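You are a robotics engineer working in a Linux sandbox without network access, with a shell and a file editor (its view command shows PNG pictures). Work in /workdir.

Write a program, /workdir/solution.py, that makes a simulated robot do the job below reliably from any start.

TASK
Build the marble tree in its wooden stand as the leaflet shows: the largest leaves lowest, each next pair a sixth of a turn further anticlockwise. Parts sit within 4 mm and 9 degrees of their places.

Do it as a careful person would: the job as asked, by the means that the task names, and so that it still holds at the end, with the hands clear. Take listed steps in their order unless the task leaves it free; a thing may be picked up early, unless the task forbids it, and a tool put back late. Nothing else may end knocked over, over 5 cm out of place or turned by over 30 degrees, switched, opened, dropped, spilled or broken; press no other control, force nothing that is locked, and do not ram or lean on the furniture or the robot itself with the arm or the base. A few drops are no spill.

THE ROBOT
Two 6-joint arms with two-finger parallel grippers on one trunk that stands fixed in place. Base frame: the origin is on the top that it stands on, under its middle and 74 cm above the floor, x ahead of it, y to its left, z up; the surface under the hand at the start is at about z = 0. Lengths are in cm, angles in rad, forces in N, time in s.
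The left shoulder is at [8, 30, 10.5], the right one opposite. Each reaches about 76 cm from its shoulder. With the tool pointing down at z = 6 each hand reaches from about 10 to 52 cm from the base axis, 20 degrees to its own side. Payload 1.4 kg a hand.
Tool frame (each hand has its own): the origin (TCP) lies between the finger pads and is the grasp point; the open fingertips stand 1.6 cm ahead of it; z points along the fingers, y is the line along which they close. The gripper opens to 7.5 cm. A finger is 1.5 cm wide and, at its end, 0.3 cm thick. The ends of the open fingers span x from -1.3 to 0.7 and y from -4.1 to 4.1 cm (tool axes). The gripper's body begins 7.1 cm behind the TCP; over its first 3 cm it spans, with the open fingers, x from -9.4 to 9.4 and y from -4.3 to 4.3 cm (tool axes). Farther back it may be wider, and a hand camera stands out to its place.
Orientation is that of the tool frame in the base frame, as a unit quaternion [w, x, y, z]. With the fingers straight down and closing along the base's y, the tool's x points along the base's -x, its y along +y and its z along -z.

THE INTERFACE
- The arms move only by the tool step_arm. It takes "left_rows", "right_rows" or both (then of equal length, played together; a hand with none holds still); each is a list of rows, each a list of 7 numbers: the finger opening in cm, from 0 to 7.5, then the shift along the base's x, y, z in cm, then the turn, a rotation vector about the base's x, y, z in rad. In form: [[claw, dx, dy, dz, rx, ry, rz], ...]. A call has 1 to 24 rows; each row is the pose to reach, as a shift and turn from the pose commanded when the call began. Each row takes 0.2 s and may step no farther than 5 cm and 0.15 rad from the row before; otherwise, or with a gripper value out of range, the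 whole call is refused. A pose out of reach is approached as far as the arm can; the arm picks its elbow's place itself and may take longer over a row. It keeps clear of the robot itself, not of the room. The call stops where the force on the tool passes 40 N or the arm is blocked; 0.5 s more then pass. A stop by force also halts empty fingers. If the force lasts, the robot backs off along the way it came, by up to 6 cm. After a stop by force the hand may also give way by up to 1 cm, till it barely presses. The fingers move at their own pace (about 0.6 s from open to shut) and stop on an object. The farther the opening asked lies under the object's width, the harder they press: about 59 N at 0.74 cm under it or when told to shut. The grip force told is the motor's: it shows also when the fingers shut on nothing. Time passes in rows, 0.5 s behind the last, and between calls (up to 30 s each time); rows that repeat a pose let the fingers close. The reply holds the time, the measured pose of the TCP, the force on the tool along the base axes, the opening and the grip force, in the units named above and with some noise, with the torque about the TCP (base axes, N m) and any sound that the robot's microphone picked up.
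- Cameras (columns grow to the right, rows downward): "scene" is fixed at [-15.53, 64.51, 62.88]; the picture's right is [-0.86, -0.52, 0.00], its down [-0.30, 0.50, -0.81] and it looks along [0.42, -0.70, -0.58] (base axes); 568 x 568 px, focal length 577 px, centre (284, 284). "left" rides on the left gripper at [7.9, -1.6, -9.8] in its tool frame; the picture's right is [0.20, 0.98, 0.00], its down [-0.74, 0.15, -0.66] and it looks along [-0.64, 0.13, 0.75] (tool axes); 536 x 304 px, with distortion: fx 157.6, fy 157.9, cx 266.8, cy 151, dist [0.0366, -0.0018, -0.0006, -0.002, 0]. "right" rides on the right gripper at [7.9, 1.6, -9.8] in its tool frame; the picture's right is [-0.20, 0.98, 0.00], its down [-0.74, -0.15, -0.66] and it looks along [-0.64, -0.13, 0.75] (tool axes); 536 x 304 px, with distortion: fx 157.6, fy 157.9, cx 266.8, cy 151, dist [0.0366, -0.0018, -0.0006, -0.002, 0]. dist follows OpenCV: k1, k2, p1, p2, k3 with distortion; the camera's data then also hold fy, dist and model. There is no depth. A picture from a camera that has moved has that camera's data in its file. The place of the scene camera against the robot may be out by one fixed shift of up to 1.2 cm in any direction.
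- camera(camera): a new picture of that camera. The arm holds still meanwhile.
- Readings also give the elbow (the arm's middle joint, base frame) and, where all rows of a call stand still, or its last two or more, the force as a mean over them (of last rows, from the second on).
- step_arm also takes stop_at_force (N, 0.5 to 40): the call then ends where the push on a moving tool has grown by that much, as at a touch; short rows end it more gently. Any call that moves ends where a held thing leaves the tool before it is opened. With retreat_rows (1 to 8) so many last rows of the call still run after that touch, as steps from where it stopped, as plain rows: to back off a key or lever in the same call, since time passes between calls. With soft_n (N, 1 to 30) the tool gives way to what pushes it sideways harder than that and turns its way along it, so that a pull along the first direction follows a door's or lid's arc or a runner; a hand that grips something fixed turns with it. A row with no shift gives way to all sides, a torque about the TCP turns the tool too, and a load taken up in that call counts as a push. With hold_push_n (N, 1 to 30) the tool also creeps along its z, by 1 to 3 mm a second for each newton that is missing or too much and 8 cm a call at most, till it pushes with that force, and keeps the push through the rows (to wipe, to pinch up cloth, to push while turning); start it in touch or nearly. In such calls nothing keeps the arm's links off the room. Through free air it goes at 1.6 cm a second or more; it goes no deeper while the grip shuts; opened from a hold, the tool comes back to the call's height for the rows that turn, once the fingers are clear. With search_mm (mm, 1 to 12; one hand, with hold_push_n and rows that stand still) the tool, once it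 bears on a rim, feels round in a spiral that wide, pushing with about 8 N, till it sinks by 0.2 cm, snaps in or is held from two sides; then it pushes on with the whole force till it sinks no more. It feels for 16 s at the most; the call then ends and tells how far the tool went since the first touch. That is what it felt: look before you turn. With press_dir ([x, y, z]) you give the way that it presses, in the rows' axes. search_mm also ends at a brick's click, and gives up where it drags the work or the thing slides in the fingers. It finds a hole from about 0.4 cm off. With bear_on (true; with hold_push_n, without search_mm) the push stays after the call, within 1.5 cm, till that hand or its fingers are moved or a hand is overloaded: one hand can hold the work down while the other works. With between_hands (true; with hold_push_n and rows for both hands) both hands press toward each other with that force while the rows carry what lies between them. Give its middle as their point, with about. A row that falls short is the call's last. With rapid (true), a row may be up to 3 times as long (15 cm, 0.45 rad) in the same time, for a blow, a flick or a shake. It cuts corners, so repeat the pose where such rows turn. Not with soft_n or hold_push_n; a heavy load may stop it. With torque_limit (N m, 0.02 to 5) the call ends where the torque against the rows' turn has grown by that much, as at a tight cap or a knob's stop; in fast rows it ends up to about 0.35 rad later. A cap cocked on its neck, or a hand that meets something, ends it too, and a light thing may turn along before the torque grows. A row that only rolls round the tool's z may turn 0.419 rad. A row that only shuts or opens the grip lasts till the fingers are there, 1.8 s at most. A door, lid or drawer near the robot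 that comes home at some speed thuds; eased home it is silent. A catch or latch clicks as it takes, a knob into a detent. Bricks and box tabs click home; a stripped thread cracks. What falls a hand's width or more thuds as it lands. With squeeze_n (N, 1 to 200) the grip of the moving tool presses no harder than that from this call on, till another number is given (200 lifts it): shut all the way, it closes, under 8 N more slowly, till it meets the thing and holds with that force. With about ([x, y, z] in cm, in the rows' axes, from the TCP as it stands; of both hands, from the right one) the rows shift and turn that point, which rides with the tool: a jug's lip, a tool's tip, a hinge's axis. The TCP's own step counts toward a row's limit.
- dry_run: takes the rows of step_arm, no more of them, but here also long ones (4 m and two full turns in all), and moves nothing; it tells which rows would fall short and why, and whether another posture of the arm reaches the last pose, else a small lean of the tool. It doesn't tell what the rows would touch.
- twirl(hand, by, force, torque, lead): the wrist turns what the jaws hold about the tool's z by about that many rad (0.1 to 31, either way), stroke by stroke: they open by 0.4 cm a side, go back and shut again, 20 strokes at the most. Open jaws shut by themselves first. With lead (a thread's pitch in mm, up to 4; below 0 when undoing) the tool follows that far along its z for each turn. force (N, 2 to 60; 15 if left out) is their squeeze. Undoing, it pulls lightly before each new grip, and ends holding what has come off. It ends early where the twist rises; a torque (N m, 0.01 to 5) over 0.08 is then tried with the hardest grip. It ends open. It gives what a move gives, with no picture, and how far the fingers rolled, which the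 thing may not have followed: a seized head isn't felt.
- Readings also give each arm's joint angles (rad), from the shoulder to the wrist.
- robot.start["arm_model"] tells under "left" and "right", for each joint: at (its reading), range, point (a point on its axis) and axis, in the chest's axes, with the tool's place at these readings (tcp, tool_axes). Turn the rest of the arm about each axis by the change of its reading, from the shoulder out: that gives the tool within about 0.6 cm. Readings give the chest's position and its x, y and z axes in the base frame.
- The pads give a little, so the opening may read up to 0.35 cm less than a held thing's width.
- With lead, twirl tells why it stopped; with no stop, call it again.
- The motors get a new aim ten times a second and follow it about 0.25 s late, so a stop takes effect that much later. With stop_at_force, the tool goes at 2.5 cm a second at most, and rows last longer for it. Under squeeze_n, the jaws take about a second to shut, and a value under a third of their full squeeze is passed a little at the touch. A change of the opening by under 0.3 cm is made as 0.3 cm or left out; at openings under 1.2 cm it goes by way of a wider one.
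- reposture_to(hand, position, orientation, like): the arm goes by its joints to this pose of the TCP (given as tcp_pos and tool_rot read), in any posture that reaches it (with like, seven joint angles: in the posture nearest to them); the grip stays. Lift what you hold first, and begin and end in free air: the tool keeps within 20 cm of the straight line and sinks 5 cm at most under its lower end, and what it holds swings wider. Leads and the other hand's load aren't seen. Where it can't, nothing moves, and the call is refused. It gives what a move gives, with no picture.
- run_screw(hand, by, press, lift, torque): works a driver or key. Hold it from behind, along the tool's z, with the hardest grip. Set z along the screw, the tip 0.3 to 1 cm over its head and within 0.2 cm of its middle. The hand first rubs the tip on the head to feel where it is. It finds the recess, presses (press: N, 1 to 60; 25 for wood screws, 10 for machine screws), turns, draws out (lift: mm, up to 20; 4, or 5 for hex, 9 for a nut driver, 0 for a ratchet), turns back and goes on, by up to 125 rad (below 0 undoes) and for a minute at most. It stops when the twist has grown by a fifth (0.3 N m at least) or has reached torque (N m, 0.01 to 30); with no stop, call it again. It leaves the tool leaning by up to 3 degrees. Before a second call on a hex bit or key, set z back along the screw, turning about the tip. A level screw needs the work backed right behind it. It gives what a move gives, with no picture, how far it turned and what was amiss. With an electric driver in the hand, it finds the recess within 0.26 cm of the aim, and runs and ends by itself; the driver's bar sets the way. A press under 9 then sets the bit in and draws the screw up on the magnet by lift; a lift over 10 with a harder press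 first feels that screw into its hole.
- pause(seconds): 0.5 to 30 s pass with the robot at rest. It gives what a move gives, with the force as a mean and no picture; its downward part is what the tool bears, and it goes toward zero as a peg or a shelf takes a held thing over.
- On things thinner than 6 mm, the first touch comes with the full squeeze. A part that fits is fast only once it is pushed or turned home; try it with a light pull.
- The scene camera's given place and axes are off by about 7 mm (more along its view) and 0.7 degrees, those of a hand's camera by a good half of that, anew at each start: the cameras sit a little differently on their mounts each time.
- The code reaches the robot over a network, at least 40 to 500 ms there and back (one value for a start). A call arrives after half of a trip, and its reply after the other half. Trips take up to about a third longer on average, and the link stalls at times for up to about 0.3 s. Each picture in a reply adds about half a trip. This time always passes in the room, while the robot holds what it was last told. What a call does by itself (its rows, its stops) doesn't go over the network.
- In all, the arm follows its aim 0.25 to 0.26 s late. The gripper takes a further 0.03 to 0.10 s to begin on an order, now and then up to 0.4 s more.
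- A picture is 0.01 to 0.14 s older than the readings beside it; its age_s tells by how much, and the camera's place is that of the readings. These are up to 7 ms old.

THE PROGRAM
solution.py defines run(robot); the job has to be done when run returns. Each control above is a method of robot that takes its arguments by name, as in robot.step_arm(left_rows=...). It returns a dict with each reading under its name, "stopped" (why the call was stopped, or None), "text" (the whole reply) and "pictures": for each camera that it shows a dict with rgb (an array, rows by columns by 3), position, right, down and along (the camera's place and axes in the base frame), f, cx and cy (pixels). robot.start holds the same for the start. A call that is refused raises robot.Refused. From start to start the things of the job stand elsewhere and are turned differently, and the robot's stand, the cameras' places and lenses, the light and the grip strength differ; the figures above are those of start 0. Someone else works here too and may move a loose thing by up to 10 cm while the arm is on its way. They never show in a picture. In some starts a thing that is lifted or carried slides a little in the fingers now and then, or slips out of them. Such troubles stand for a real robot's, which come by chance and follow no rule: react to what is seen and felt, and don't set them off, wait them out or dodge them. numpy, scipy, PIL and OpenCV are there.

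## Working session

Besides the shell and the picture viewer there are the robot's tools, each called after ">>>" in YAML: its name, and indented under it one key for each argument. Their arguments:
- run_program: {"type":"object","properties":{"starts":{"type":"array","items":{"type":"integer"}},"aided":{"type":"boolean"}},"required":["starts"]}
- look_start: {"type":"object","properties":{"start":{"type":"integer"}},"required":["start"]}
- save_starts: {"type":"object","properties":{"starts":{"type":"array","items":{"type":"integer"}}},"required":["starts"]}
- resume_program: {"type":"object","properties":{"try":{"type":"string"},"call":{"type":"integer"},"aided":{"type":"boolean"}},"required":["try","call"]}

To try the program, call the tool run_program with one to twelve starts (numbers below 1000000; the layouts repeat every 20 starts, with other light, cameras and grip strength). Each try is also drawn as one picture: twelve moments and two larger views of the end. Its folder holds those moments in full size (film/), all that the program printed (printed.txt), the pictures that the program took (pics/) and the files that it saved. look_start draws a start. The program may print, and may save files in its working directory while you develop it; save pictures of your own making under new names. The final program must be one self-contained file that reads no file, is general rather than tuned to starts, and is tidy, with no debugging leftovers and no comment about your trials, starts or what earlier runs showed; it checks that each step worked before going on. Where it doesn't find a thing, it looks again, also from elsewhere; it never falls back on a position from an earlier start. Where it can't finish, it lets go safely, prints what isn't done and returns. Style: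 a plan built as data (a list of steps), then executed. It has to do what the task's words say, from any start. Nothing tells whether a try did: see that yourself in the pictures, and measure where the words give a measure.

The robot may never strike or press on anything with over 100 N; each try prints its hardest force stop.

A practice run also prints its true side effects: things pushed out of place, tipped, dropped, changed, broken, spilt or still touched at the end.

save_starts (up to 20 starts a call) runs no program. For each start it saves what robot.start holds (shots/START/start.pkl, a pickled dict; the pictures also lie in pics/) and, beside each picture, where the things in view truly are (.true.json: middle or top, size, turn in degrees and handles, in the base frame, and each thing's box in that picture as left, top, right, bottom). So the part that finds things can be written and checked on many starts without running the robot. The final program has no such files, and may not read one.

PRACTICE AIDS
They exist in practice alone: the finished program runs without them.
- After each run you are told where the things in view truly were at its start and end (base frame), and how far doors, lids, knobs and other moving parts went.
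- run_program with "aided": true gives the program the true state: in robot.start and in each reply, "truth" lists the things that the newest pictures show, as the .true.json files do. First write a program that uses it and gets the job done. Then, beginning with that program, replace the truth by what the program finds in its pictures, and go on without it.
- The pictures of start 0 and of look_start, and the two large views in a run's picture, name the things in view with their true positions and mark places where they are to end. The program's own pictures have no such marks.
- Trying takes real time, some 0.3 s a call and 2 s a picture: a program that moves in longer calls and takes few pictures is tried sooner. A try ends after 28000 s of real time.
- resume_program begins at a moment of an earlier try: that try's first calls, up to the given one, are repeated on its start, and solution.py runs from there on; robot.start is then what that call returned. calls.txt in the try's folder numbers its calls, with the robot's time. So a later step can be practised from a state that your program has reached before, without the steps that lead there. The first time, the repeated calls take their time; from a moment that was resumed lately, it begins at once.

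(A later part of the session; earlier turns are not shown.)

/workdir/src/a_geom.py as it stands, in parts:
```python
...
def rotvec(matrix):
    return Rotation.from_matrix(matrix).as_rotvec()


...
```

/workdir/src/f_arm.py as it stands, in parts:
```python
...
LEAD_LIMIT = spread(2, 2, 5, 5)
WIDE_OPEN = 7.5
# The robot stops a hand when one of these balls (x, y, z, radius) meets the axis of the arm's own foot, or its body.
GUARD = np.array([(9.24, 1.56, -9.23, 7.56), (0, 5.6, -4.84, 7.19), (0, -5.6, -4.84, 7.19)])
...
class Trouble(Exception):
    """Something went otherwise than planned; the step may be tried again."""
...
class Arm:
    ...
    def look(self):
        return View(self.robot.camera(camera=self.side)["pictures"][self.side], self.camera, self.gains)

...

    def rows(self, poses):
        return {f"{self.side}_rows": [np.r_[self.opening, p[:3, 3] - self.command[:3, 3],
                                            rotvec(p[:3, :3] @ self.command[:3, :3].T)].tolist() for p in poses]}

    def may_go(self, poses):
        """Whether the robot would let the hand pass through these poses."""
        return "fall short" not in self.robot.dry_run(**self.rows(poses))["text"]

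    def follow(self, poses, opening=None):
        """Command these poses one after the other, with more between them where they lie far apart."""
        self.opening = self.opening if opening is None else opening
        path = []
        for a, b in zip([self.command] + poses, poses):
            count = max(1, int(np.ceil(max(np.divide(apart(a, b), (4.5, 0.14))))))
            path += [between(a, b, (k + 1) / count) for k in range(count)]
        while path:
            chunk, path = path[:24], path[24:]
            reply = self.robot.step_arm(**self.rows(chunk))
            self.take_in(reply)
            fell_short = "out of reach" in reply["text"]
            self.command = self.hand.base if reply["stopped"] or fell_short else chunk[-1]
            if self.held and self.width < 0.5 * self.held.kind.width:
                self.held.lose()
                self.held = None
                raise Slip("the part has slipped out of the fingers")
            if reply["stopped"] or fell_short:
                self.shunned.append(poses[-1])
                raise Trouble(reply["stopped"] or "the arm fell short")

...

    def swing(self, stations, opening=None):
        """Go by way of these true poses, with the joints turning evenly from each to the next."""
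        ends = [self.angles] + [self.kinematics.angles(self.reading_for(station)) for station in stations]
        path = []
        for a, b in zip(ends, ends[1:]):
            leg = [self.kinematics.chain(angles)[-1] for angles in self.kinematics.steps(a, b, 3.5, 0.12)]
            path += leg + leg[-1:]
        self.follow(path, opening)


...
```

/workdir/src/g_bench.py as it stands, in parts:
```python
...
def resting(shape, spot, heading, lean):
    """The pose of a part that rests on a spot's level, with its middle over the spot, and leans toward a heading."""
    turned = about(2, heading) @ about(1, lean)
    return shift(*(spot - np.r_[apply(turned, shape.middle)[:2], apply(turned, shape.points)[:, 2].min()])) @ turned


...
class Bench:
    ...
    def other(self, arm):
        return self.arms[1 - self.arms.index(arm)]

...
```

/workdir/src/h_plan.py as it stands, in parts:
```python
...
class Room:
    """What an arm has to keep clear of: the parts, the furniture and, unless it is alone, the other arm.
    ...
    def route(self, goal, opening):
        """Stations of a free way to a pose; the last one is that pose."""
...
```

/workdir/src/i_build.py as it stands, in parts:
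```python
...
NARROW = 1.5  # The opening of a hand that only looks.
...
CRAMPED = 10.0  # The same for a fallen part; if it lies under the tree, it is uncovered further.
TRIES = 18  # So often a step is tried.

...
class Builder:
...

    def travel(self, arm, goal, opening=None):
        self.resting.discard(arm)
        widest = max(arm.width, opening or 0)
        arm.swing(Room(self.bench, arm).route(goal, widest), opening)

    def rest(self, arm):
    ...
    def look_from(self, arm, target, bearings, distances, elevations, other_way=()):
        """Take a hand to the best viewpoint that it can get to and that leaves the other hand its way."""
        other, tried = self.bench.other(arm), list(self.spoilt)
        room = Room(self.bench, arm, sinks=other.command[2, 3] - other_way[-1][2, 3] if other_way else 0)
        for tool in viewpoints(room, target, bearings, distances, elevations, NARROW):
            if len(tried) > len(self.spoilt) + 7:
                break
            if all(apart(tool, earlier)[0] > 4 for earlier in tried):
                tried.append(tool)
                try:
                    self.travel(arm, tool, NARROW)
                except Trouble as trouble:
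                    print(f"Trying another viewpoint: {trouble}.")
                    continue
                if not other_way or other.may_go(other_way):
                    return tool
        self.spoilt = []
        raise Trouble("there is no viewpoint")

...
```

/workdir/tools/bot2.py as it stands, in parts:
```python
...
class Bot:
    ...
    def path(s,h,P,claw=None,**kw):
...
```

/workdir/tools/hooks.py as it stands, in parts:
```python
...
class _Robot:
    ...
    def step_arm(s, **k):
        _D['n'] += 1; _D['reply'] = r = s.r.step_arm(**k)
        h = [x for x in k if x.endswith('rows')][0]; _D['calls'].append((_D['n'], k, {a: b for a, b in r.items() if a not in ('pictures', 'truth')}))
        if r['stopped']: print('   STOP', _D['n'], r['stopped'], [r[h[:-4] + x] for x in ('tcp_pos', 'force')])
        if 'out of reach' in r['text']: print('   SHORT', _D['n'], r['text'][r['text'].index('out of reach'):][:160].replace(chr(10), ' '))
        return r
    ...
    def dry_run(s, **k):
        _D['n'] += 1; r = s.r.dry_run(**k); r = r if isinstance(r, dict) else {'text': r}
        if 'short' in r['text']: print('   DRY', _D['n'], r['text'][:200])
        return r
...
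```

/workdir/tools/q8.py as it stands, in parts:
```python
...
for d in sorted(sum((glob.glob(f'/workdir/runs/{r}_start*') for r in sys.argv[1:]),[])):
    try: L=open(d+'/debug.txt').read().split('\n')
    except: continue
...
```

```bash
cd /workdir && cat tools/hooks.py | head -150; cat tools/sim.py | head -120
```

```text
# ======== development hooks (never in the final file)
import pickle, time, traceback
np.set_printoptions(precision=2, suppress=True, linewidth=200)
_D = dict(calls=[], truth={}, snaps=[], reply=None, t0=time.time(), pics=[], limit=None, b=None, n=0)
_print, _log = print, []
def print(*a, **k):
    _log.append(' '.join(map(str, a)))
    if _log[-1].startswith(('CRASH', 'Not', 'Done')): _print(*a)
def _kind(n): return {'tree stand': 'stand', 'pink bud': 'bud'}.get(n, n)
class _Robot:
    def __init__(s, r): s.r, s.start = r, r.start; s.Refused = r.Refused
    def step_arm(s, **k):
        _D['n'] += 1; _D['reply'] = r = s.r.step_arm(**k)
        h = [x for x in k if x.endswith('rows')][0]; _D['calls'].append((_D['n'], k, {a: b for a, b in r.items() if a not in ('pictures', 'truth')}))
        if r['stopped']: print('   STOP', _D['n'], r['stopped'], [r[h[:-4] + x] for x in ('tcp_pos', 'force')])
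        if 'out of reach' in r['text']: print('   SHORT', _D['n'], r['text'][r['text'].index('out of reach'):][:160].replace(chr(10), ' '))
        return r
    def pause(s, **k):
        _D['n'] += 1; r = s.r.pause(**k); _D['calls'].append((_D['n'], k, {a: b for a, b in r.items() if a not in ('pictures', 'truth')})); _D['haspics'] = list(r.get('pictures') or []); return r
    def dry_run(s, **k):
        _D['n'] += 1; r = s.r.dry_run(**k); r = r if isinstance(r, dict) else {'text': r}
        if 'short' in r['text']: print('   DRY', _D['n'], r['text'][:200])
        return r
    def camera(s, camera):
        _D['n'] += 1; r = s.r.camera(camera=camera); _D['pics'].append((camera, dict(r['pictures'][camera], reply={a: b for a, b in r.items() if a.startswith(camera)}), r.get('truth') or [])); return r
def _frames(b): return [f for a in b.arms for f in (a.hand, a.camera, *a.fingers)] + b.parts
def _snap(b):
    F = _frames(b)
    return dict(est=b.estimate.save(), frames=[(None if f.parent is None else F.index(f.parent), f.base.copy(), f.basis.copy(), getattr(f, 'found', 0), getattr(f, 'in_the_way', 0)) for f in F],
                tree=[b.parts.index(p) for p in b.tree], arms=[(a.angles, a.width, a.held and b.parts.index(a.held), a.gains) for a in b.arms])
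def _true(p, truth):
    T = [t for t in truth if _kind(t['name']) == p.kind.name]
    if not T: return None
    h = p.shape.points[:, 2].max() / 2; c = apply(p.pose(), h * UP)
    t = min(T, key=lambda t: np.linalg.norm(c - t['centre']))
    if p.kind is TRUNK and np.linalg.norm(c - t['centre']) > 2.5: return None
    return np.r_[c - t['centre'], wrap(yaw_of(p.pose()) - t['yaw'] * DEG, p.kind.symmetry) / DEG, lean_of(p.pose()) / DEG, t['tilt']]
_observe, _read = Bench.observe, Bench.read_arms
Bench.read_arms = lambda self: None
def _obs(self, *arms):
    _read(self); snap = _snap(self); _D['pics'] = []; t = time.process_time()
    s = _observe(self, *arms); truth = [t for _, _, T in _D['pics'] for t in T]
    snap.update(pics=_D['pics'], n=_D['n']); _D['snaps'].append(snap); _D['last'] = truth
    out = f"  look#{len(_D['snaps'])-1} call{_D['n']} {''.join(a.side[0] for a in arms)} "
    out += ' '.join(f"{p.kind.name[:3]}{'' if p.found else '?'}{v.confirmed/v.expected:.2f}" for p, v in s.items() if p.kind and v.expected > 25)
    p = _D.get('part')
    if p is not None and p.found and len(arms) == 2:
        out += ' |' + ' '.join('%d/%d' % self.sighting(q, [v]) for v in self.views for q in ([p], self.tree[-2:]))
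        e1, e0 = _true(p, truth), _true(_D['b'].host(), truth)
        if e1 is not None and e0 is not None: out += f"\n      REL {e1[:4]-e0[:4]} lean {e1[4:]} host {e0[3:]}"
    elif p is not None and p.found: out += f"\n      ABS {_true(p, truth)}"
    else: out += '\n      ' + ' '.join(f"{q.kind.name[:3]}{e[:4]}" for q in self.parts if q.found for e in [_true(q, truth)] if e is not None)
    print(out); return s
Bench.observe = _obs
_ft = Bench.find_turn
def _f(self, part, *a):
    s = _ft(self, part, *a); print('    turn', part.kind.name, round(s[14:17].mean()-np.r_[s[:8],s[23:]].max()), _true(part, _D['last'])); return s
Bench.find_turn = _f
_miss = Arm.miss
def _m(self, frame, goal):
    m = _miss(self, frame, goal); who = traceback.extract_stack(limit=2)[0].name; r = _D['reply']
    print(f"    {who} call{_D['n']} miss {m[:3]} {m[3:]/DEG} lead {self.lead[:3]} F {r[self.side+'_force']} w {self.width}"); return m
Arm.miss = _m
_grasp, _take = Builder.grasp, Builder.take
def _tl(t): return f"(tilt {np.arcsin(t[2,0])/-DEG:.0f} side {np.arcsin(t[2,1])/DEG:.0f} head {np.arctan2(-t[0,1], t[1,1])/DEG:.0f})"
def _t(self, p, m):
    _D['part'] = p
    print(f"  move {m.arm.side} cost {m.cost:.2f} {'true' if m.grip.true else 'rough'} w{m.grip.width:.1f} at {p.pose()[:3,3]} lean {lean_of(p.pose())/DEG:.0f} {_tl(p.pose() @ m.grip.tool)} to {m.goal[:3,3]} lean {lean_of(m.goal)/DEG:.0f} {_tl(m.goal @ m.grip.tool)} cpu {time.process_time():.0f}"); return _take(self, p, m)
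Builder.take = _t
_rec = Bench.recognise
def _r(self, view, part):
    _D['part'] = part; t = time.process_time(); P = _rec(self, view, part); _D['snaps'][-1]['sought'] = self.parts.index(part)
    known = [apply(q.pose(), q.shape.middle) for q in self.parts if q.found and q.kind is part.kind and q is not part]
    T = [t_ for t_ in _D['last'] if _kind(t_['name']) == part.kind.name and all(np.linalg.norm(k - t_['centre']) > 1.2 for k in known)]
    print('    RECOG', None if P is None else f"{apply(P, part.shape.middle)} lean {lean_of(P)/DEG:.0f} yaw {np.arctan2(P[1,0],P[0,0])/DEG:.0f}", 'true', [(t_['centre'], t_['tilt'], t_['yaw']) for t_ in T if t_['tilt'] or part.kind is not TRUNK or P is None or np.linalg.norm(P[:3, 3] - t_['centre']) < 4][:2], f'{time.process_time()-t:.1f}s'); return P
Bench.recognise = _r
_put_on, _R = Builder.put_on, np.random.default_rng()
def _po(self, arm, turn):
    part, drops = arm.held, _D.get('drops', {}); n = len(self.bench.tree)
    if drops.get(n, 0) <= 0: return _put_on(self, arm, turn)
    drops[n] -= 1; _drop(self, self.begun[n - 1]); _D['cur'] = n
    raise Slip('dev drop')
_dig = Builder.dig_out
def _dg(self, part):
    _D.get('drops', {})[_D.get('cur')] = 0; print(f'Trouble: DIG {part.kind.name} {part.middle()} found {part.found} tree {len(self.bench.tree)}'); return _dig(self, part)
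Builder.dig_out = _dg
Builder.put_on = _po
def _drop(self, step):
    b = self.bench; arm = b.holder(); part = arm.held; self.rest(b.other(arm)); m = self.tree_goals(step).best(pick_in_hand(b, arm))
    end = shift(z=self.seat_levels()[1] + OVER_PEG) @ m.goal @ inv(part.local()); K = arm.kinematics
    ends = [arm.angles] + [K.angles(arm.reading_for(s)) for s in Room(b, arm).route(end, 4)]
    path = [K.chain(q)[-1] for a, c in zip(ends, ends[1:]) for q in K.steps(a, c, 1.5, 0.06)]
    cut = _R.choice([i for i, p in enumerate(path) if i > 0 and np.hypot(*(p - path[-1])[:2, 3]) < 10]); self.resting.discard(arm)
    arm.follow(path[:cut][::-2][::-1]); arm.held = None; part.lose(); arm.follow(path[cut:cut + 3], arm.grip.opening + 1)
    print(f'Trouble: DROP {part.kind.name} r {b.from_stand(part.pose()[:3, 3]):.1f} z {part.pose()[2, 3]:.1f}'); return part
_loose = Bench.loose
Bench.loose = lambda self: [p for p in _loose(self) if not getattr(p, 'gone', 0)]
def _test(self, step):
    def got():
        for _ in range(4):
            try:
                if not (self.bench.holder() and self.bench.holder().grip.true): self.put_back(); self.fetch(step)
                return True
            except Trouble as t: print(f'Trouble: {t}')
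    if not got(): return
    for rep in range(_D['reps']):
        part = _drop(self, step)
        if not got(): part.gone = True; print('Trouble: LOST'); break
        print('Trouble: RECOVERED')
        if not self.bench.holder(): return
    self.put_back()
_perform = Builder.perform
def _p(self, step):
    _D['b'] = self; print(f"== {step.name} call{_D['n']} t={(_D['reply'] or {}).get('time')} real={time.time()-_D['t0']:.0f}")
    return _perform(self, step)
Builder.perform = _p
_run = run
def run(robot):
    global PLAN
    PLAN = ([PLAN[i] for i in _D['limit']] if isinstance(_D['limit'], tuple) else PLAN[:-1][:_D['limit']]) + PLAN[-1:]
    if 'tests' in _D: PLAN = PLAN[:-1] + [Step('test ' + k.name, _test, k) for k in _D['tests']] + PLAN[-1:]
    try: _run(_Robot(robot))
    except Exception: print('CRASH', traceback.format_exc().strip().split(chr(10))[-1]); print(' ' + traceback.format_exc())
    finally: pickle.dump(_D['calls'], open('calls.pkl', 'wb')); pickle.dump(_D['snaps'], open('snaps.pkl', 'wb')); open('debug.txt', 'w').write('\n'.join(_log) + '\n')
# kinematic stand-in with oracle vision: tests flow and planning only.  sim.py [layouts]
from dev import *
import p1,traceback,os
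class Sim:
    Refused=RuntimeError; trace=False; picks=0
    def __init__(s,k):
        s.start=pickle.load(open(f'shots/{k}/start.pkl','rb')); s.things=[]; s.n=0; s.rows=0; s.worst=(9,); s.hook=None
        for t in p1.truth(k):
            kd=kind_of(t['name']); K={'trunk':TRUNK,'stand':STAND,'bud':BUD}.get(kd) or LEAF[kd]
            if not any(q['kind'] is K and np.hypot(*(q['pose'][:2,3]-t['centre'][:2]))<1 for q in s.things):
                s.things.append(dict(kind=K,pose=upright([*t['centre'][:2],t['foot_top_z'][0]],t['yaw']*DEG),arm=None))
        if k==16 and len(s.things)<14: s.things.append(dict(kind=LEAF['blue'],pose=upright([16.9,42.6,0],82*DEG),arm=None))
        s.bare=np.ones(GRID.shape[:2]); s.bare[(GRID[...,0]>44)&(GRID[...,1]<0)]=-1
        for a in s.start['arm_model'].values(): s.bare[np.linalg.norm(GRID-[8,np.sign(a['point'][0][1])*30],axis=2)<9]=-1
        s.bare[np.linalg.norm(GRID-[3,0],axis=2)<9]=-1; s.bare[GRID[...,1]<-45]=-1
        for names,pad in ((LEAVES,1.5),(['brown','pink'],2.5)):
            P=np.vstack([apply(q['pose'],q['kind'].shape.points) for q in s.things if q['kind'].colour in names and q['pose'][2,3]>.2])
            m=np.zeros(s.bare.shape,np.uint8); c,z,an=cv2.minAreaRect(np.fliplr(cells_of(P)).copy()); cv2.fillConvexPoly(m,cv2.boxPoints((c,(z[0]+8*pad,z[1]+8*pad),an)).astype(np.int32),1); s.bare[m>0]=-1
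        s.cmd={h:toolpose(s.start,h) for h in ('left','right')}; s.w={h:7.5 for h in s.cmd}
        s.kin={h:Kinematics(s.start['arm_model'][h],np.array(s.start['chest position'])) for h in s.cmd}
        s.tool={h:s.cmd[h].copy() for h in s.cmd}
    def reply(s,text=''):
        r=dict(stopped=None,text=text,time=s.rows*.2+s.n*.7)
        for h,t in s.tool.items():
            K=s.kin[h]; j=np.zeros(7); j[K.JOINTS]=K.angles(t)*K.signs+K.MIDDLES
            r.update({h+'_joint angles':j,h+'_tool_rot':np.roll(Rotation.from_matrix(t[:3,:3]).as_quat(),1),h+'_tcp_pos':t[:3,3],h+'_grip_width':s.w[h],h+'_force':[0,0,0]})
        return r
    def dry_run(s,**k): return dict(text='every row is in reach')
    def step_arm(s,**k):
        s.n+=1; (key,rows),=[x for x in k.items() if x[0].endswith('rows')]; h=key[:-5]; c=s.cmd[h]; text=''; last=np.zeros(7); assert 1<=len(rows)<=24
        for r in np.array(rows):
            assert np.linalg.norm(r[1:4]-last[1:4])<=5 and apart(twisted(r[1:]),twisted(last[1:]))[1]<=.15 and 0<=r[0]<=7.5; last=r; s.rows+=1
            p=pose(rot(r[4:])@c[:3,:3],c[:3,3]+r[1:4]); a=s.kin[h].angles(shift(z=.4)@p)
            if a is None or min((a-s.kin[h].low).min(),(s.kin[h].high-a).min())<0: text='out of reach'; continue
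            s.cmd[h]=p; s.tool[h]=t=shift(z=.4)@p; held=[q for q in s.things if q['arm']==h]
            for q in held: q['pose']=t@q['rel']
            if r[0]==0 and not held:
                s.w[h]=0
                for q in s.things[::-1]:
                    l=apply(inv(t)@q['pose'],q['kind'].shape.points); l=l[(l[:,2]<1.6)&(l[:,2]>-1)&(l[:,0]<.7)&(l[:,0]>-1.5)&(abs(l[:,1])<2)]
                    if len(l)>5 and q['kind'] is not STAND and not s.w[h]: S_=setattr(s,'picks',s.picks+1); q.update(arm=h,rel=inv(t)@q['pose']); s.w[h]=s.B.want-.1
            elif r[0]>0:
                s.w[h]=r[0]
                for q in held:
                    q['arm']=None
                    if .1<lean_of(q['pose'])<q['kind'].tipping+.1: q['pose']=upright([*q['pose'][:2,3],0],yaw_of(q['pose']))
        if s.hook: s.hook(s,h)
        return s.reply(text)
def oracle(self,*arms):
    S=self.arms[0].robot; out={p:Sighting(0,0) for p in self.parts}; self.views=[0,0]; self.bare=S.bare
    if S.trace: _p(' look',[(a.side,a.hand.pose()[:3,3].round(),(a.angles/DEG).round()) for a in arms])
    def seen(P):
        for a in arms:
            l=apply(inv(a.camera.pose()),P[:3,3])
            if l[2]>0 and abs(l[0])<1.5*l[2] and abs(l[1])<.9*l[2] and np.linalg.norm(l)<42: return True
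    used=[]
    for p in sorted(self.parts,key=lambda p:not p.found):
        c=[i for i,q in enumerate(S.things) if q['kind'] is p.kind and i not in used]
        i=min(c,key=lambda i:apart(S.things[i]['pose'],p.pose())[0],default=None)
        if p.found:
            if i is not None and apart(S.things[i]['pose'],p.pose())[0]<1.5:
                used.append(i)
                if seen(p.pose()): out[p]=Sighting(100,100)
            elif seen(p.pose()):
                out[p]=Sighting(0,100)
                if p in self.loose(): p.found=False
        else:
            c=[i for i in c if seen(S.things[i]['pose'])]
            if c: used.append(c[0]); p.put(S.things[c[0]]['pose'],spread(.1,.1,1,1)); p.found=p.in_the_way=True; y=np.r_[self.sides,apply(p.pose(),p.shape.points)[:,1]]; self.sides=np.array([y.min(),y.max()]); out[p]=Sighting(100,100)
    return out
def recog(self,view,part):
    S=self.arms[0].robot; c=[q for q in S.things if q['kind'] is part.kind and not any(o.found and o is not part and o.kind is part.kind and apart(o.pose(),q['pose'])[0]<1.5 for o in self.parts)]
    return c[0]['pose'].copy() if c else None
def tp(self,view,part,place,doubt): part.put(place,spread(.1,.1,1,1)); part.found=part.in_the_way=True
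Bench.recognise=recog; Bench.try_place=tp
Bench.observe=oracle; Estimate.discount=lambda *a:0; Bench.sighting=lambda *a:Sighting(100,100); Bench.find_turn=lambda s,p,e=0:0; Estimate.fit=lambda *a,**k:{}
_take,_grasp=Builder.take,Builder.grasp
def _tl(t): return f"(tilt {np.arcsin(t[2,0])/-DEG:.0f} side {np.arcsin(t[2,1])/DEG:.0f} head {np.arctan2(-t[0,1], t[1,1])/DEG:.0f})"
def _t(self,p,m):
    if os.environ.get('V') and (os.environ['V']=='2' or not m.goals.on_tree or m.cost>4): _p(f"  {p.kind.name[:6]} {m.arm.side} cost {m.cost:.2f} {'true' if m.grip.true else 'rough'} w{m.grip.width:.1f} at {p.pose()[:3,3]} lean {lean_of(p.pose())/DEG:.0f} {_tl(p.pose() @ m.grip.tool)} to {m.goal[:3,3]} lean {lean_of(m.goal)/DEG:.0f} {_tl(m.goal @ m.grip.tool)} cpu {time.process_time():.0f}",flush=True)
    return _take(self,p,m)
def _g(self,arm,part,grip): arm.robot.B=self; self.want=grip.width; return _grasp(self,arm,part,grip)
Builder.take,Builder.grasp=_t,_g
def go(k,hook=None,steps=None):
    S=Sim(k); S.hook=hook; t=time.time(); log=[]
    globals()['print']=_p
    import dev; dev.print=lambda *a:log.append(f'[{S.n}]'+' '.join(map(str,a)))
    try: dev.run(S)
    except Exception: log.append(traceback.format_exc()[-900:])
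    _p(k,'picks',S.picks,f'calls {S.n} rows {S.rows} cpu {time.time()-t:.0f}',' '.join(dict((x.split(']',1)[-1],x[:70] if 'Trace' not in x else x) for x in log).values())[:900],flush=True); return S
_p=print
if __name__=='__main__':
    for k in list(map(int,sys.argv[1:])) or range(20): go(k)
```

```bash
cd /workdir && for r in 032 034; do grep -H "SHORT\|DRY" runs/${r}_*/debug.txt | sed 's/runs\///; s/\/debug.txt//' | cut -c1-210 | awk '{print}' | head -40; done; grep -c "slipped" runs/0[2-3]*/debug.txt | grep -v ":0" | tr '\n' ' '; ls runs | grep -c "^0\(22\|23\|24\|25\|26\|27\|28\|29\|32\|34\)"
```

```text
032_start123:   DRY 373 right hand would fall short: row 2, 7 (row 2: the arm would meet the other arm; short by 2.0 cm and 0.0 rad; another posture of the arm reaches the last pose)
032_start124:   SHORT 574 out of reach, approached as far as the arm can: row 6 (row 6: the arm would meet the other arm; short by 2.1 cm and 0.035 rad) right joints allow a turn about t
032_start124:   DRY 576 left hand would fall short: row 5 (row 5: the arm would meet the other arm; short by 1.0 cm and 0.0 rad; another posture of the arm reaches the last pose)
032_start124:   DRY 656 left hand would fall short: row 5, 10 (row 5: the arm would meet the other arm; short by 1.6 cm and 0.0 rad; another posture of the arm reaches the last pose)
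032_start130:   SHORT 506 out of reach, approached as far as the arm can: row 8 (row 8: the arm would meet the other arm; short by 1.5 cm and 0.122 rad) right joints allow a turn about t
034_start137:   SHORT 61 out of reach, approached as far as the arm can: row 6 (row 6: the arm would meet the other arm; short by 2.7 cm and 0.105 rad) right joints allow a turn about t
034_start137:   SHORT 62 out of reach, approached as far as the arm can: row 21 (row 21: the arm would meet the other arm; short by 0.6 cm and 0.07 rad) right joints allow a turn about 
034_start137:   SHORT 63 out of reach, approached as far as the arm can: row 10 (row 10: the arm would meet the other arm; short by 0.4 cm and 0.017 rad) right joints allow a turn about
034_start137:   SHORT 64 out of reach, approached as far as the arm can: row 1 (row 1: the arm would meet the other arm; short by 3.6 cm and 0.105 rad) right joints allow a turn about t
034_start137:   SHORT 65 out of reach, approached as far as the arm can: row 18 (row 18: the arm would meet the other arm; short by 0.5 cm and 0.017 rad) right joints allow a turn about
034_start137:   SHORT 201 out of reach, approached as far as the arm can: row 20 (row 20: the arm would meet the other arm; short by 2.0 cm and 0.122 rad) right joints allow a turn about
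034_start137:   DRY 203 left hand would fall short: row 4, 5, 9, 10 (row 4: the arm would meet the other arm; short by 2.1 cm and 0.0 rad; another posture of the arm reaches the last pose)
034_start137:   DRY 444 right hand would fall short: row 2, 3, 7 (row 2: the arm would meet the other arm; short by 1.4 cm and 0.0 rad; another posture of the arm reaches the last pose)
034_start142:   DRY 432 right hand would fall short: row 1, 2, 3, 7 (row 1: the arm would meet the other arm; short by 0.5 cm and 0.0 rad; another posture of the arm reaches the last pose)
034_start145:   SHORT 401 out of reach, approached as far as the arm can: row 4 (row 4: the arm would meet the robot's body; short by 0.3 cm and 0.0 rad) right joints allow a turn about 
034_start145:   SHORT 409 out of reach, approached as far as the arm can: row 7 (row 7: the arm would meet the robot's body; short by 0.4 cm and 0.0 rad) right joints allow a turn about 
runs/022_start0/debug.txt:1 runs/022_start1/debug.txt:1 runs/022_start6/debug.txt:1 runs/029_start0/debug.txt:1 runs/029_start15/debug.txt:1 runs/030_start2/debug.txt:1 runs/034_start144/debug.txt:1 54
```

```bash
cd /workdir && tools/edit.sh <<'E'
sub('f_arm.py','''    def rows(self, poses):
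        return {f"{self.side}_rows": [np.r_[self.opening, p[:3, 3] - self.command[:3, 3],
                                            rotvec(p[:3, :3] @ self.command[:3, :3].T)].tolist() for p in poses]}

    def may_go(self, poses):
        """Whether the robot would let the hand pass through these poses."""
        return "fall short" not in self.robot.dry_run(**self.rows(poses))["text"]
''','''    def rows(self, poses, opening):
        return {f"{self.side}_rows": [np.r_[opening, p[:3, 3] - self.command[:3, 3],
                                            rotvec(p[:3, :3] @ self.command[:3, :3].T)].tolist() for p in poses]}

    def may_go(self, poses, opening):
        """Whether the robot would let the hand pass through these poses."""
        picked = [poses[k] for k in np.linspace(0, len(poses) - 1, min(len(poses), MOST_ROWS)).astype(int)]
        return "fall short" not in self.robot.dry_run(**self.rows(picked, opening))["text"]
''')
sub('f_arm.py','''            chunk, path = path[:24], path[24:]
            reply = self.robot.step_arm(**self.rows(chunk))''','''            chunk, path = path[:MOST_ROWS], path[MOST_ROWS:]
            reply = self.robot.step_arm(**self.rows(chunk, self.opening))''')
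sub('f_arm.py','''WIDE_OPEN = 7.5
''','''WIDE_OPEN, MOST_ROWS = 7.5, 24
''')
sub('f_arm.py','''    def swing(self, stations, opening=None):
        """Go by way of these true poses, with the joints turning evenly from each to the next."""''','''    def way_through(self, stations):
        """The commands that lead by way of these true poses, with the joints turning evenly from each to the next."""''')
sub('f_arm.py','''            path += leg + leg[-1:]
        self.follow(path, opening)''','''            path += leg + leg[-1:]
        return path''')
sub('i_build.py','''    def travel(self, arm, goal, opening=None):
        self.resting.discard(arm)
        widest = max(arm.width, opening or 0)
        arm.swing(Room(self.bench, arm).route(goal, widest), opening)
''','''    def travel(self, arm, goal, opening=None, ask_first=False):
        way = arm.way_through(Room(self.bench, arm).route(goal, max(arm.width, opening or 0)))
        if ask_first and not arm.may_go(way, opening):
            arm.shunned.append(goal)
            raise Trouble("the robot would stop the arm on its way")
        self.resting.discard(arm)
        arm.follow(way, opening)
''')
sub('i_build.py','''            if len(tried) > len(self.spoilt) + 7:''','''            if len(tried) >= len(self.spoilt) + VIEWPOINTS:''')
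sub('i_build.py','''                    self.travel(arm, tool, NARROW)
''','''                    self.travel(arm, tool, NARROW, ask_first=arm in self.resting and other not in self.resting)
''')
sub('i_build.py','''other.may_go(other_way):''','''other.may_go(other_way, other.opening):''')
sub('i_build.py','''TRIES = 18  # So often a step is tried.''','''TRIES, VIEWPOINTS = 18, 12  # So often a step is tried, and so many viewpoints for one look.''')
E
grep -n "swing\|may_go\|\.rows(" src/*.py tools/*.py | cut -c1-170; awk 'length>120' src/*.py; cat tools/dev.py | head -20
```

```text
src/f_arm.py:129:    def may_go(self, poses, opening):
src/f_arm.py:132:        return "fall short" not in self.robot.dry_run(**self.rows(picked, opening))["text"]
src/f_arm.py:143:            reply = self.robot.step_arm(**self.rows(chunk, self.opening))
src/i_build.py:53:        if ask_first and not arm.may_go(way, opening):
src/i_build.py:78:                if not other_way or other.may_go(other_way, other.opening):
import sys,pickle,json,glob,time
sys.path.insert(0,'/workdir/tools')
from sheet import sheet
for _f in sorted(glob.glob('/workdir/src/[a-z]*.py'),key=lambda f:f.replace('a_geom','a0')): exec(compile(open(_f).read(),_f,'exec'))
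np.set_printoptions(precision=2,suppress=True,linewidth=200)
def told(p): return pose(Rotation.from_matrix(np.array([p['right'],p['down'],p['along']]).T).as_matrix(),p['position'])
def kind_of(n): return {'trunk piece':'trunk','tree stand':'stand','pink bud':'bud'}.get(n,n.split()[0] if 'pair' in n else None)
def shapes(): return dict(trunk=trunk_shape(),stand=stand_shape(),bud=bud_shape(),**{c:leaf_shape(c) for c in LEAVES})
CO=dict(trunk='brown',stand='brown',bud='pink',**{c:c for c in LEAVES})
def draw(v,outs,c=None,half=(268,152),z=2,reach=2):
    x0,y0=(0,0) if c is None else (int(c[0]-half[0]),int(c[1]-half[1]))
    M=np.array([[z,0,-x0*z],[0,z,-y0*z]],float)
    im=cv2.warpAffine(np.clip(v.image,0,255).astype(np.uint8)[:,:,::-1],M,(int(2*half[0]*z),int(2*half[1]*z)),flags=cv2.INTER_CUBIC)
    for o in outs:
        if o.view is not v or not len(o): continue
        off,tr=o.match(reach)
        for p,b,t,f in zip(o.pixels(),o.border,tr,off):
            cv2.circle(im,tuple(np.round((p-[x0,y0])*z).astype(int)),1 if z>2 else 0,((255,255,0) if b else (255,255,255)) if t>.2 and abs(f)<1.2 else (0,0,255),-1)
    return im
def toolpose(r,h): return pose(Rotation.from_quat(np.roll(r[h+'_tool_rot'],-1)).as_matrix(),r[h+'_tcp_pos'])
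```

```bash
cd /workdir && tools/edit.sh <<'E'
sub('i_build.py','''ask_first=arm in self.resting and other not in self.resting)''','''ask_first=other not in self.resting)''')
E
export OMP_NUM_THREADS=1 OPENBLAS_NUM_THREADS=1; (V=1 python3 tools/sim.py 17 &  V=1 python3 tools/sim.py 10; wait) 2>&1 | cut -c1-250; ./mk.sh dev
```

```text
  blue l left cost 2.91 true w2.8 at [17.8 27.5  0.4] lean 0 (tilt 0 side 0 head -70) to [25.7 14.8  0.4] lean 0 (tilt 0 side 0 head -77) cpu 12
10 picks 14 calls 243 rows 2016 cpu 44 [243]Done: the marble tree is built.
17 picks 10 calls 598 rows 4530 cpu 75 [142]Trying another viewpoint: there is no free way. [597]Trouble: the trunk piece was not found. [598]Not done: put on trunk piece 6, put on the red leaves, put on the
```

>>> run_program:
  starts: [137,217,210]
  aided: true

```text
start 137: the program ran to its end; ended at 715 s after 462 calls; force stops 0; side effects: none; picture: runs/036_start137/film.png
truly, at the start (base frame, cm): tree stand middle [22.0, -13.6, 1.4], turned -104.0 degrees; trunk piece middle [24.5, -32.9, 2.3], turned -92.0 degrees; purple leaf pair middle [31.0, 8.9, 1.0], turned -93.0 degrees; trunk piece middle [23.8, -39.0, 2.3], turned -111.0 degrees; blue leaf pair middle [23.3, 21.7, 1.0], turned -86.0 degrees; trunk piece middle [23.1, -45.2, 2.3], turned -75.0 degrees; green leaf pair middle [38.7, 22.3, 1.0], turned -95.0 degrees; trunk piece middle [30.7, -33.6, 2.3], turned -88.0 degrees; yellow leaf pair middle [38.7, 7.1, 1.0], turned -84.0 degrees; trunk piece middle [30.0, -39.7, 2.3], turned -103.0 degrees; orange leaf pair middle [23.3, 6.5, 1.0], turned -97.0 degrees; trunk piece middle [29.2, -45.9, 2.3], turned -80.0 degrees; red leaf pair middle [31.0, 24.1, 1.0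], turned -82.0 degrees; pink bud middle [36.1, -40.4, 2.5], turned -87.0 degrees; marble tree leaflet middle [54.5, -29.6, 13.3], turned -90.0 degrees; trunk tray middle [30.0, -39.7, 0.5], turned -97.0 degrees
truly, at the end (base frame, cm): tree stand middle [22.0, -13.6, 1.4], turned -104.0 degrees; purple leaf pair middle [22.0, -13.6, 3.6], turned -105.0 degrees; trunk piece middle [22.0, -13.6, 6.0], turned 15.0 degrees; blue leaf pair middle [22.0, -13.6, 6.2], turned -45.0 degrees; trunk piece middle [22.0, -13.6, 8.6], turned 15.0 degrees; green leaf pair middle [22.0, -13.6, 8.7], turned -165.0 degrees; trunk piece middle [22.0, -13.6, 11.2], turned -45.0 degrees; yellow leaf pair middle [22.0, -13.6, 11.3], turned -105.0 degrees; trunk piece middle [22.0, -13.6, 13.8], turned -45.0 degrees; orange leaf pair middle [22.0, -13.6, 13.9], turned -45.0 degrees; trunk piece middle [22.0, -13.6, 16.4], turned 15.0 degrees; red leaf pair middle [22.0, -13.6, 16.5], turned -165.0 degrees; pink bud middle [22.0, -13.6, 19.2], turned 14.0 degrees; trunk tray middle [30.0, -39.7, 0.5], turned -97.0 degrees; leaf tray middle [31.0, 15.0, 0.5], turned -90.0 degrees; marble tree leaflet middle [54.5, -29.6, 13.3], turned -90.0 degrees
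Done: the marble tree is built.

start 217: the program ran to its end; ended at 779 s after 506 calls; force stops 0; side effects: none; picture: runs/036_start217/film.png
truly, at the start (base frame, cm): tree stand middle [22.0, -13.6, 1.4], turned -104.0 degrees; trunk piece middle [24.5, -32.9, 2.3], turned -92.0 degrees; purple leaf pair middle [31.0, 8.9, 1.0], turned -93.0 degrees; trunk piece middle [23.8, -39.0, 2.3], turned -111.0 degrees; blue leaf pair middle [23.3, 21.7, 1.0], turned -86.0 degrees; green leaf pair middle [38.7, 22.3, 1.0], turned -95.0 degrees; trunk piece middle [30.7, -33.6, 2.3], turned -88.0 degrees; yellow leaf pair middle [38.7, 7.1, 1.0], turned -84.0 degrees; trunk piece middle [30.0, -39.7, 2.3], turned -103.0 degrees; orange leaf pair middle [23.3, 6.5, 1.0], turned -97.0 degrees; trunk piece middle [29.2, -45.9, 2.3], turned -80.0 degrees; red leaf pair middle [31.0, 24.1, 1.0], turned -82.0 degrees; pink bud middle [36.1, -40.4, 2.5], turned -87.0 degrees; marble tree leaflet middle [54.5, -29.6, 13.3], turned -90.0 degrees; trunk tray middle [30.0, -39.7, 0.5], turned -97.0 degrees; leaf tray middle [31.0, 15.0, 0.5], turned -90.0 degrees
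truly, at the end (base frame, cm): tree stand middle [22.0, -13.6, 1.4], turned -104.0 degrees; purple leaf pair middle [22.0, -13.6, 3.6], turned -105.0 degrees; trunk piece middle [22.0, -13.6, 6.0], turned 15.0 degrees; blue leaf pair middle [22.0, -13.6, 6.2], turned -45.0 degrees; trunk piece middle [22.0, -13.6, 8.6], turned 15.0 degrees; green leaf pair middle [22.0, -13.6, 8.7], turned -164.0 degrees; trunk piece middle [22.0, -13.6, 11.2], turned -44.0 degrees; yellow leaf pair middle [22.0, -13.6, 11.3], turned -104.0 degrees; trunk piece middle [22.0, -13.7, 13.8], turned -44.0 degrees; orange leaf pair middle [22.0, -13.7, 13.9], turned -45.0 degrees; trunk piece middle [22.0, -13.7, 16.4], turned 15.0 degrees; red leaf pair middle [22.0, -13.7, 16.5], turned -165.0 degrees; pink bud middle [22.0, -13.7, 19.2], turned 15.0 degrees; trunk tray middle [30.0, -39.7, 0.5], turned -97.0 degrees; leaf tray middle [31.0, 15.0, 0.5], turned -90.0 degrees; marble tree leaflet middle [54.5, -29.6, 13.3], turned -90.0 degrees
Done: the marble tree is built.

start 210: the program ran to its end; ended at 940 s after 550 calls; force stops 0; side effects: none; picture: runs/036_start210/film.png
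truly, at the start (base frame, cm): tree stand middle [21.5, -8.4, 1.4], turned -7.0 degrees; trunk piece middle [22.2, -27.1, 2.3], turned -85.0 degrees; purple leaf pair middle [25.7, 14.8, 1.0], turned -92.0 degrees; trunk piece middle [22.3, -33.3, 2.3], turned -104.0 degrees; blue leaf pair middle [17.8, 27.5, 1.0], turned -85.0 degrees; trunk piece middle [22.3, -39.5, 2.3], turned -68.0 degrees; green leaf pair middle [33.2, 28.4, 1.0], turned -94.0 degrees; trunk piece middle [28.4, -27.1, 2.3], turned -81.0 degrees; yellow leaf pair middle [33.4, 13.2, 1.0], turned -83.0 degrees; trunk piece middle [28.5, -33.3, 2.3], turned -96.0 degrees; orange leaf pair middle [18.0, 12.3, 1.0], turned -96.0 degrees; trunk piece middle [28.5, -39.5, 2.3], turned -73.0 degrees; red leaf pair middle [25.5, 30.0, 1.0], turned -81.0 degrees; pink bud middle [34.7, -33.3, 2.5], turned -80.0 degrees; trunk tray middle [28.5, -33.3, 0.5], turned -90.0 degrees; leaf tray middle [25.6, 20.9, 0.5], turned -89.0 degrees
truly, at the end (base frame, cm): tree stand middle [21.5, -8.4, 1.4], turned -7.0 degrees; purple leaf pair middle [21.5, -8.4, 3.6], turned 172.0 degrees; blue leaf pair middle [21.5, -8.4, 6.2], turned -127.0 degrees; trunk piece middle [21.5, -8.4, 13.8], turned 112.0 degrees; green leaf pair middle [21.5, -8.4, 8.7], turned 113.0 degrees; trunk piece middle [21.5, -8.4, 11.2], turned -7.0 degrees; yellow leaf pair middle [21.5, -8.4, 11.3], turned 172.0 degrees; orange leaf pair middle [21.5, -8.4, 13.9], turned -127.0 degrees; trunk piece middle [21.5, -8.4, 16.4], turned 53.0 degrees; red leaf pair middle [21.5, -8.4, 16.5], turned 113.0 degrees; pink bud middle [21.5, -8.4, 19.2], turned -8.0 degrees; trunk tray middle [28.5, -33.3, 0.5], turned -90.0 degrees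; leaf tray middle [25.6, 20.9, 0.5], turned -89.0 degrees; yellow t-shirt middle [32.4, -60.8, 3.6], its own corners (two of the hem, then the upper outer ends) [[32.0, -52.9, 0.5], [32.8, -60.1, 0.5], [22.6, -65.7, 0.5], [40.1, -55.3, 0.5]], the middle of its top edge [30.1, -69.2, 0.9], 20% lying open; shirt basket middle [31.5, -60.5, 4.5], turned 180.0 degrees; marble tree leaflet middle [52.9, -12.5, 13.3], turned -93.0 degrees
Done: the marble tree is built.
```

```bash
cd /workdir; grep -H "SHORT\|DRY\|Trouble\|Trying" runs/036_*/debug.txt | sed 's/runs\///; s/\/debug.txt//' | cut -c1-170; grep -H "  move" runs/036_start210/debug.txt | cut -d: -f2 | cut -c1-190
```

```text
036_start137:   DRY 64 right hand would fall short: row 10, 11, 12, 13, 14, 15, 16, 17, 18, 19, 20 (row 10: the arm would meet the other arm; short by 1.6 cm and 0.087 ra
036_start137:Trying another viewpoint: the robot would stop the arm on its way.
036_start137:   DRY 65 right hand would fall short: row 20, 21, 22, 23 (row 20: the arm would meet the other arm; short by 1.1 cm and 0.07 rad; no clear posture reaches t
036_start137:Trying another viewpoint: the robot would stop the arm on its way.
036_start137:   DRY 66 right hand would fall short: row 7, 8, 9, 10, 11, 12, 13, 14, 15, 16, 17 (row 7: the arm would meet the other arm; short by 1.8 cm and 0.07 rad; an
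036_start137:Trying another viewpoint: the robot would stop the arm on its way.
036_start137:Trying another viewpoint: there is no free way.
036_start137:Trying another viewpoint: there is no free way.
036_start137:Trying another viewpoint: there is no free way.
036_start137:Trying another viewpoint: there is no free way.
036_start137:Trying another viewpoint: there is no free way.
036_start137:Trying another viewpoint: there is no free way.
036_start210:Trouble: the fingers did not get hold of the trunk piece.
036_start210:   DRY 254 left hand would fall short: row 4, 5 (row 4: the arm would meet the other arm; short by 1.4 cm and 0.0 rad; another posture of the arm reaches the
036_start210:   DRY 407 right hand would fall short: row 7, 8, 9, 10, 11 (row 7: the arm would meet the other arm; short by 0.4 cm and 0.017 rad; another posture of the a
036_start210:Trying another viewpoint: the robot would stop the arm on its way.
036_start217:   DRY 67 right hand would fall short: row 13, 14, 15, 16, 17, 18, 19, 20, 21, 22, 23, 24 (row 13: the arm would meet the other arm; short by 1.6 cm and 0.07
036_start217:Trying another viewpoint: the robot would stop the arm on its way.
036_start217:   DRY 68 right hand would fall short: row 20, 21, 22, 23 (row 20: the arm would meet the other arm; short by 2.0 cm and 0.122 rad; no clear posture reaches 
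036_start217:Trying another viewpoint: the robot would stop the arm on its way.
036_start217:   DRY 237 right hand would fall short: row 19, 20, 21 (row 19: the arm would meet the other arm; short by 1.6 cm and 0.105 rad; no clear posture reaches the
036_start217:Trying another viewpoint: the robot would stop the arm on its way.
036_start217:   DRY 240 left hand would fall short: row 4 (row 4: the arm would meet the other arm; short by 0.8 cm and 0.0 rad; another posture of the arm reaches the la
036_start217:Trying another viewpoint: there is no free way.
036_start217:Trying another viewpoint: there is no free way.
036_start217:   DRY 241 right hand would fall short: row 3, 4 (row 3: the arm would meet the other arm; short by 0.7 cm and 0.035 rad; no clear posture reaches the last p
036_start217:Trying another viewpoint: the robot would stop the arm on its way.
036_start217:Trying another viewpoint: there is no free way.
036_start217:Trying another viewpoint: there is no free way.
  move right cost 0.78 true w1.2 at [ 22.25 -27.22   0.4 ] lean 0 (tilt 25 side 0 head -30) to [21.51 -8.42  1.61] lean 0 (tilt 25 side -0 head 83) cpu 9
  move left cost 0.77 true w2.8 at [25.63 14.9   0.38] lean 0 (tilt 25 side 0 head -2) to [21.41 -8.46  3.01] lean 0 (tilt 25 side 0 head -97) cpu 15
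  move right cost 1.18 true w1.2 at [ 22.21 -33.46   0.39] lean 0 (tilt 25 side 0 head -75) to [21.43 -8.44  4.2 ] lean 0 (tilt 25 side 0 head 83) cpu 20
  move right cost 1.45 true w1.2 at [ 22.2  -33.47   0.39] lean 0 (tilt 16 side 0 head 45) to [21.43 -8.44  4.2 ] lean 0 (tilt 16 side 0 head 83) cpu 22
  move left cost 2.93 true w2.8 at [17.68 27.61  0.4 ] lean 0 (tilt -0 side -0 head -70) to [25.6  14.88  0.39] lean 0 (tilt 0 side 0 head -77) cpu 29
  move left cost 0.44 true w2.8 at [25.58 14.94  0.39] lean 0 (tilt 25 side 0 head -32) to [21.42 -8.38  5.59] lean 0 (tilt 25 side -0 head -67) cpu 32
  move right cost 0.58 true w1.2 at [ 28.42 -33.4    0.4 ] lean 0 (tilt 25 side -0 head -22) to [21.45 -8.43  6.79] lean 0 (tilt 25 side 0 head 83) cpu 38
  move left cost 1.60 true w2.8 at [33.09 28.49  0.4 ] lean 1 (tilt 25 side 1 head 71) to [21.47 -8.39  8.19] lean 0 (tilt 25 side 0 head -81) cpu 43
  move right cost 0.71 true w1.2 at [ 28.4  -27.17   0.4 ] lean 0 (tilt 25 side -0 head 11) to [21.53 -8.39  9.39] lean 0 (tilt 25 side 0 head 83) cpu 51
  move left cost 1.17 true w2.8 at [33.36 13.26  0.38] lean 1 (tilt 24 side 0 head -8) to [21.49 -8.39 10.78] lean 0 (tilt 25 side 0 head -112) cpu 57
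  move right cost 1.39 true w1.2 at [ 22.28 -39.65   0.4 ] lean 0 (tilt 25 side -0 head -98) to [21.48 -8.44 11.99] lean 0 (tilt 25 side -0 head 83) cpu 63
  move left cost 0.83 true w2.8 at [17.94 12.38  0.38] lean 0 (tilt 25 side -0 head -36) to [21.46 -8.42 13.39] lean 0 (tilt 25 side 0 head -67) cpu 69
  move right cost 0.93 true w1.2 at [ 28.49 -39.6    0.4 ] lean 0 (tilt 25 side -0 head -42) to [21.48 -8.44 14.59] lean 0 (tilt 25 side -0 head 83) cpu 79
  move left cost 2.56 true w2.8 at [25.31 30.15  0.41] lean 0 (tilt 25 side 0 head 84) to [21.45 -8.43 15.98] lean 0 (tilt 25 side 0 head -82) cpu 85
  move right cost 0.67 true w3.3 at [ 34.7  -33.35   0.4 ] lean 1 (tilt 26 side -0 head 1) to [21.42 -8.46 17.18] lean 0 (tilt 25 side -0 head 53) cpu 91
```

```bash
cd /workdir && for f in runs/036_start210 runs/034_start141 runs/034_start135; do echo "#### $f"; grep -B14 "did not get hold" $f/debug.txt | grep -v "^      \|turn " | cut -c1-175; done
```

```text
#### runs/036_start210
  look#21 call104 lr sta0.86 pur0.89 yel0.63 ora0.80 tru0.96 tru0.83 |290/346 127/135 271/284 104/142
== put on trunk piece 2 call104 t=163.5 real=243
  move right cost 1.18 true w1.2 at [ 22.21 -33.46   0.39] lean 0 (tilt 25 side 0 head -75) to [21.43 -8.44  4.2 ] lean 0 (tilt 25 side 0 head 83) cpu 20
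  look#22 call109 r bud0.97 tru1.00 tru1.00 tru0.85 tru1.00 tru0.98
    settle call110 miss [ 0.09 -0.06 -0.04] [-0.06 -0.15 -0.13] lead [-0.04 -0.01 -0.33] F [-0.2, 0.5, 0.1] w 3.0
  look#23 call112 r bud1.00 tru0.99 tru0.97 tru0.85 tru1.00 tru0.95
    settle call113 miss [0.08 0.14 0.02] [-0.01 -0.38 -0.15] lead [-0.08  0.02 -0.31] F [-0.3, 0.0, 0.0] w 3.0
    settle call114 miss [ 0.11 -0.02 -0.08] [-0.02 -0.39 -0.22] lead [-0.12 -0.05 -0.32] F [0.1, 0.2, 0.5] w 3.0
    grasp call115 miss [-0.01 -0.05 -0.01] [-0.03 -0.38 -0.14] lead [-0.17 -0.04 -0.28] F [-0.7, -0.5, 0.8] w 3.0
Trouble: the fingers did not get hold of the trunk piece.
#### runs/034_start141
== put on trunk piece 3 call161 t=262.5 real=668
  move right cost 0.61 true w1.2 at [ 26.27 -40.21   0.41] lean 0 (tilt 25 side -0 head -37) to [27.43 -9.3   6.79] lean 0 (tilt 25 side 0 head 57) cpu 28
  look#26 call165 r bud1.00 tru0.97 tru1.00 tru0.96 tru1.00
    settle call166 miss [ 0.16 -0.12 -0.09] [-0.31 -0.02 -0.06] lead [ 0.03 -0.07 -0.44] F [0.8, 0.4, 0.2] w 3.0
  look#27 call168 r bud0.94 tru0.56 tru0.00 tru0.86 tru0.98
    settle call169 miss [-0.15  0.04 -0.02] [-0.02 -0.35 -0.11] lead [-0.13 -0.01 -0.4 ] F [-0.1, 0.2, 0.2] w 3.0
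    settle call170 miss [-0.1  -0.13 -0.13] [-0.15 -0.35 -0.14] lead [-0.05 -0.03 -0.39] F [0.7, 0.1, 0.1] w 3.0
    settle call171 miss [ 0.01 -0.04  0.05] [-0.03 -0.35 -0.11] lead [-0.    0.04 -0.32] F [-0.4, 0.9, 0.6] w 3.0
    grasp call172 miss [ 0.03 -0.02 -0.07] [-0.12 -0.24 -0.26] lead [-0.01  0.06 -0.35] F [-0.1, 0.6, -0.5] w 3.0
Trouble: the fingers did not get hold of the trunk piece.
#### runs/034_start135
    go call122 miss [ 0.01 -0.03  0.22] [-0.3  -0.53 -0.2 ] lead [-0.1  -0.07 -0.38] F [-0.5, 0.2, 1.1] w 1.09
    go call123 miss [ 0.03 -0.06  0.04] [-0.33 -0.51 -0.09] lead [-0.1  -0.07 -0.38] F [0.2, 0.2, 2.2] w 1.09
  look#20 call128 lr sta0.75 pur0.91 yel0.89 tru0.86 tru0.82 tru0.98 |98/101 290/304 99/99 218/260
== put on the blue leaves call128 t=219.4 real=566
  move right cost 2.16 true w2.8 at [22.15 28.02  0.39] lean 0 (tilt 40 side 0 head 91) to [33.91 -7.67  5.59] lean 0 (tilt 40 side 0 head 58) cpu 22
  look#21 call132 r blu0.95 gre0.94 red0.92
    settle call133 miss [-0.1   0.12 -0.11] [-0.09 -0.07 -0.44] lead [-0.1  -0.07 -0.38] F [-0.5, 1.4, 0.8] w 3.8
  look#22 call135 r blu0.94 gre0.85 red0.85
    settle call136 miss [-0.12 -0.03 -0.16] [ 0.01  0.17 -0.11] lead [-0.05 -0.13 -0.32] F [0.0, 1.0, 0.6] w 3.8
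    grasp call137 miss [-0.09 -0.02  0.29] [-0.03 -0.11 -0.05] lead [ 0.01 -0.12 -0.17] F [-0.7, -0.9, -0.7] w 3.8
    grasp call138 miss [ 0.08 -0.05  0.36] [-0.07 -0.49 -0.1 ] lead [ 0.01 -0.12 -0.17] F [0.2, -0.2, -0.2] w 3.8
Trouble: the fingers did not get hold of the blue leaf pair.
  move left cost 2.60 true w2.8 at [22.14 27.95  0.4 ] lean 0 (tilt 25 side -0 head 31) to [33.9  -7.69  5.59] lean 0 (tilt 25 side 0 head -2) cpu 23
  look#23 call146 l blu0.98 gre0.94 yel1.00 red0.96
    settle call148 miss [ 0.14 -0.23  0.11] [-0.52 -0.22 -0.24] lead [ 0.07 -0.13 -0.19] F [0.5, 0.1, 0.1] w 3.85
  look#24 call150 l blu0.96 gre0.96 yel1.00 red0.92
    settle call151 miss [ 0.22  0.02 -0.08] [-0.22 -0.08  0.12] lead [ 0.    0.1  -0.24] F [-0.3, -0.4, 1.2] w 3.85
    settle call152 miss [-0.2   0.07  0.14] [-0.14 -0.16  0.11] lead [-0.21  0.09 -0.2 ] F [0.1, 0.5, 0.6] w 3.85
    settle call153 miss [ 0.19 -0.05  0.07] [-0.19  0.09  0.05] lead [-0.01  0.05 -0.27] F [0.8, -0.1, 0.5] w 3.85
    settle call154 miss [-0.08  0.02 -0.11] [-0.38 -0.23  0.06] lead [-0.2   0.08 -0.3 ] F [0.0, 0.0, 0.8] w 3.85
    grasp call155 miss [0.28 0.08 0.44] [-0.3  -1.16  0.13] lead [-0.16  0.07 -0.25] F [-0.7, -0.1, 3.6] w 3.85
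    grasp call156 miss [0.58 0.18 0.35] [ 0.12 -1.92  0.17] lead [-0.16  0.07 -0.25] F [-1.4, 0.6, 6.8] w 3.85
    grasp call157 miss [0.83 0.25 0.29] [ 0.4  -2.67  0.09] lead [-0.16  0.07 -0.25] F [-2.0, 0.7, 7.5] w 3.85
Trouble: the fingers did not get hold of the blue leaf pair.
```

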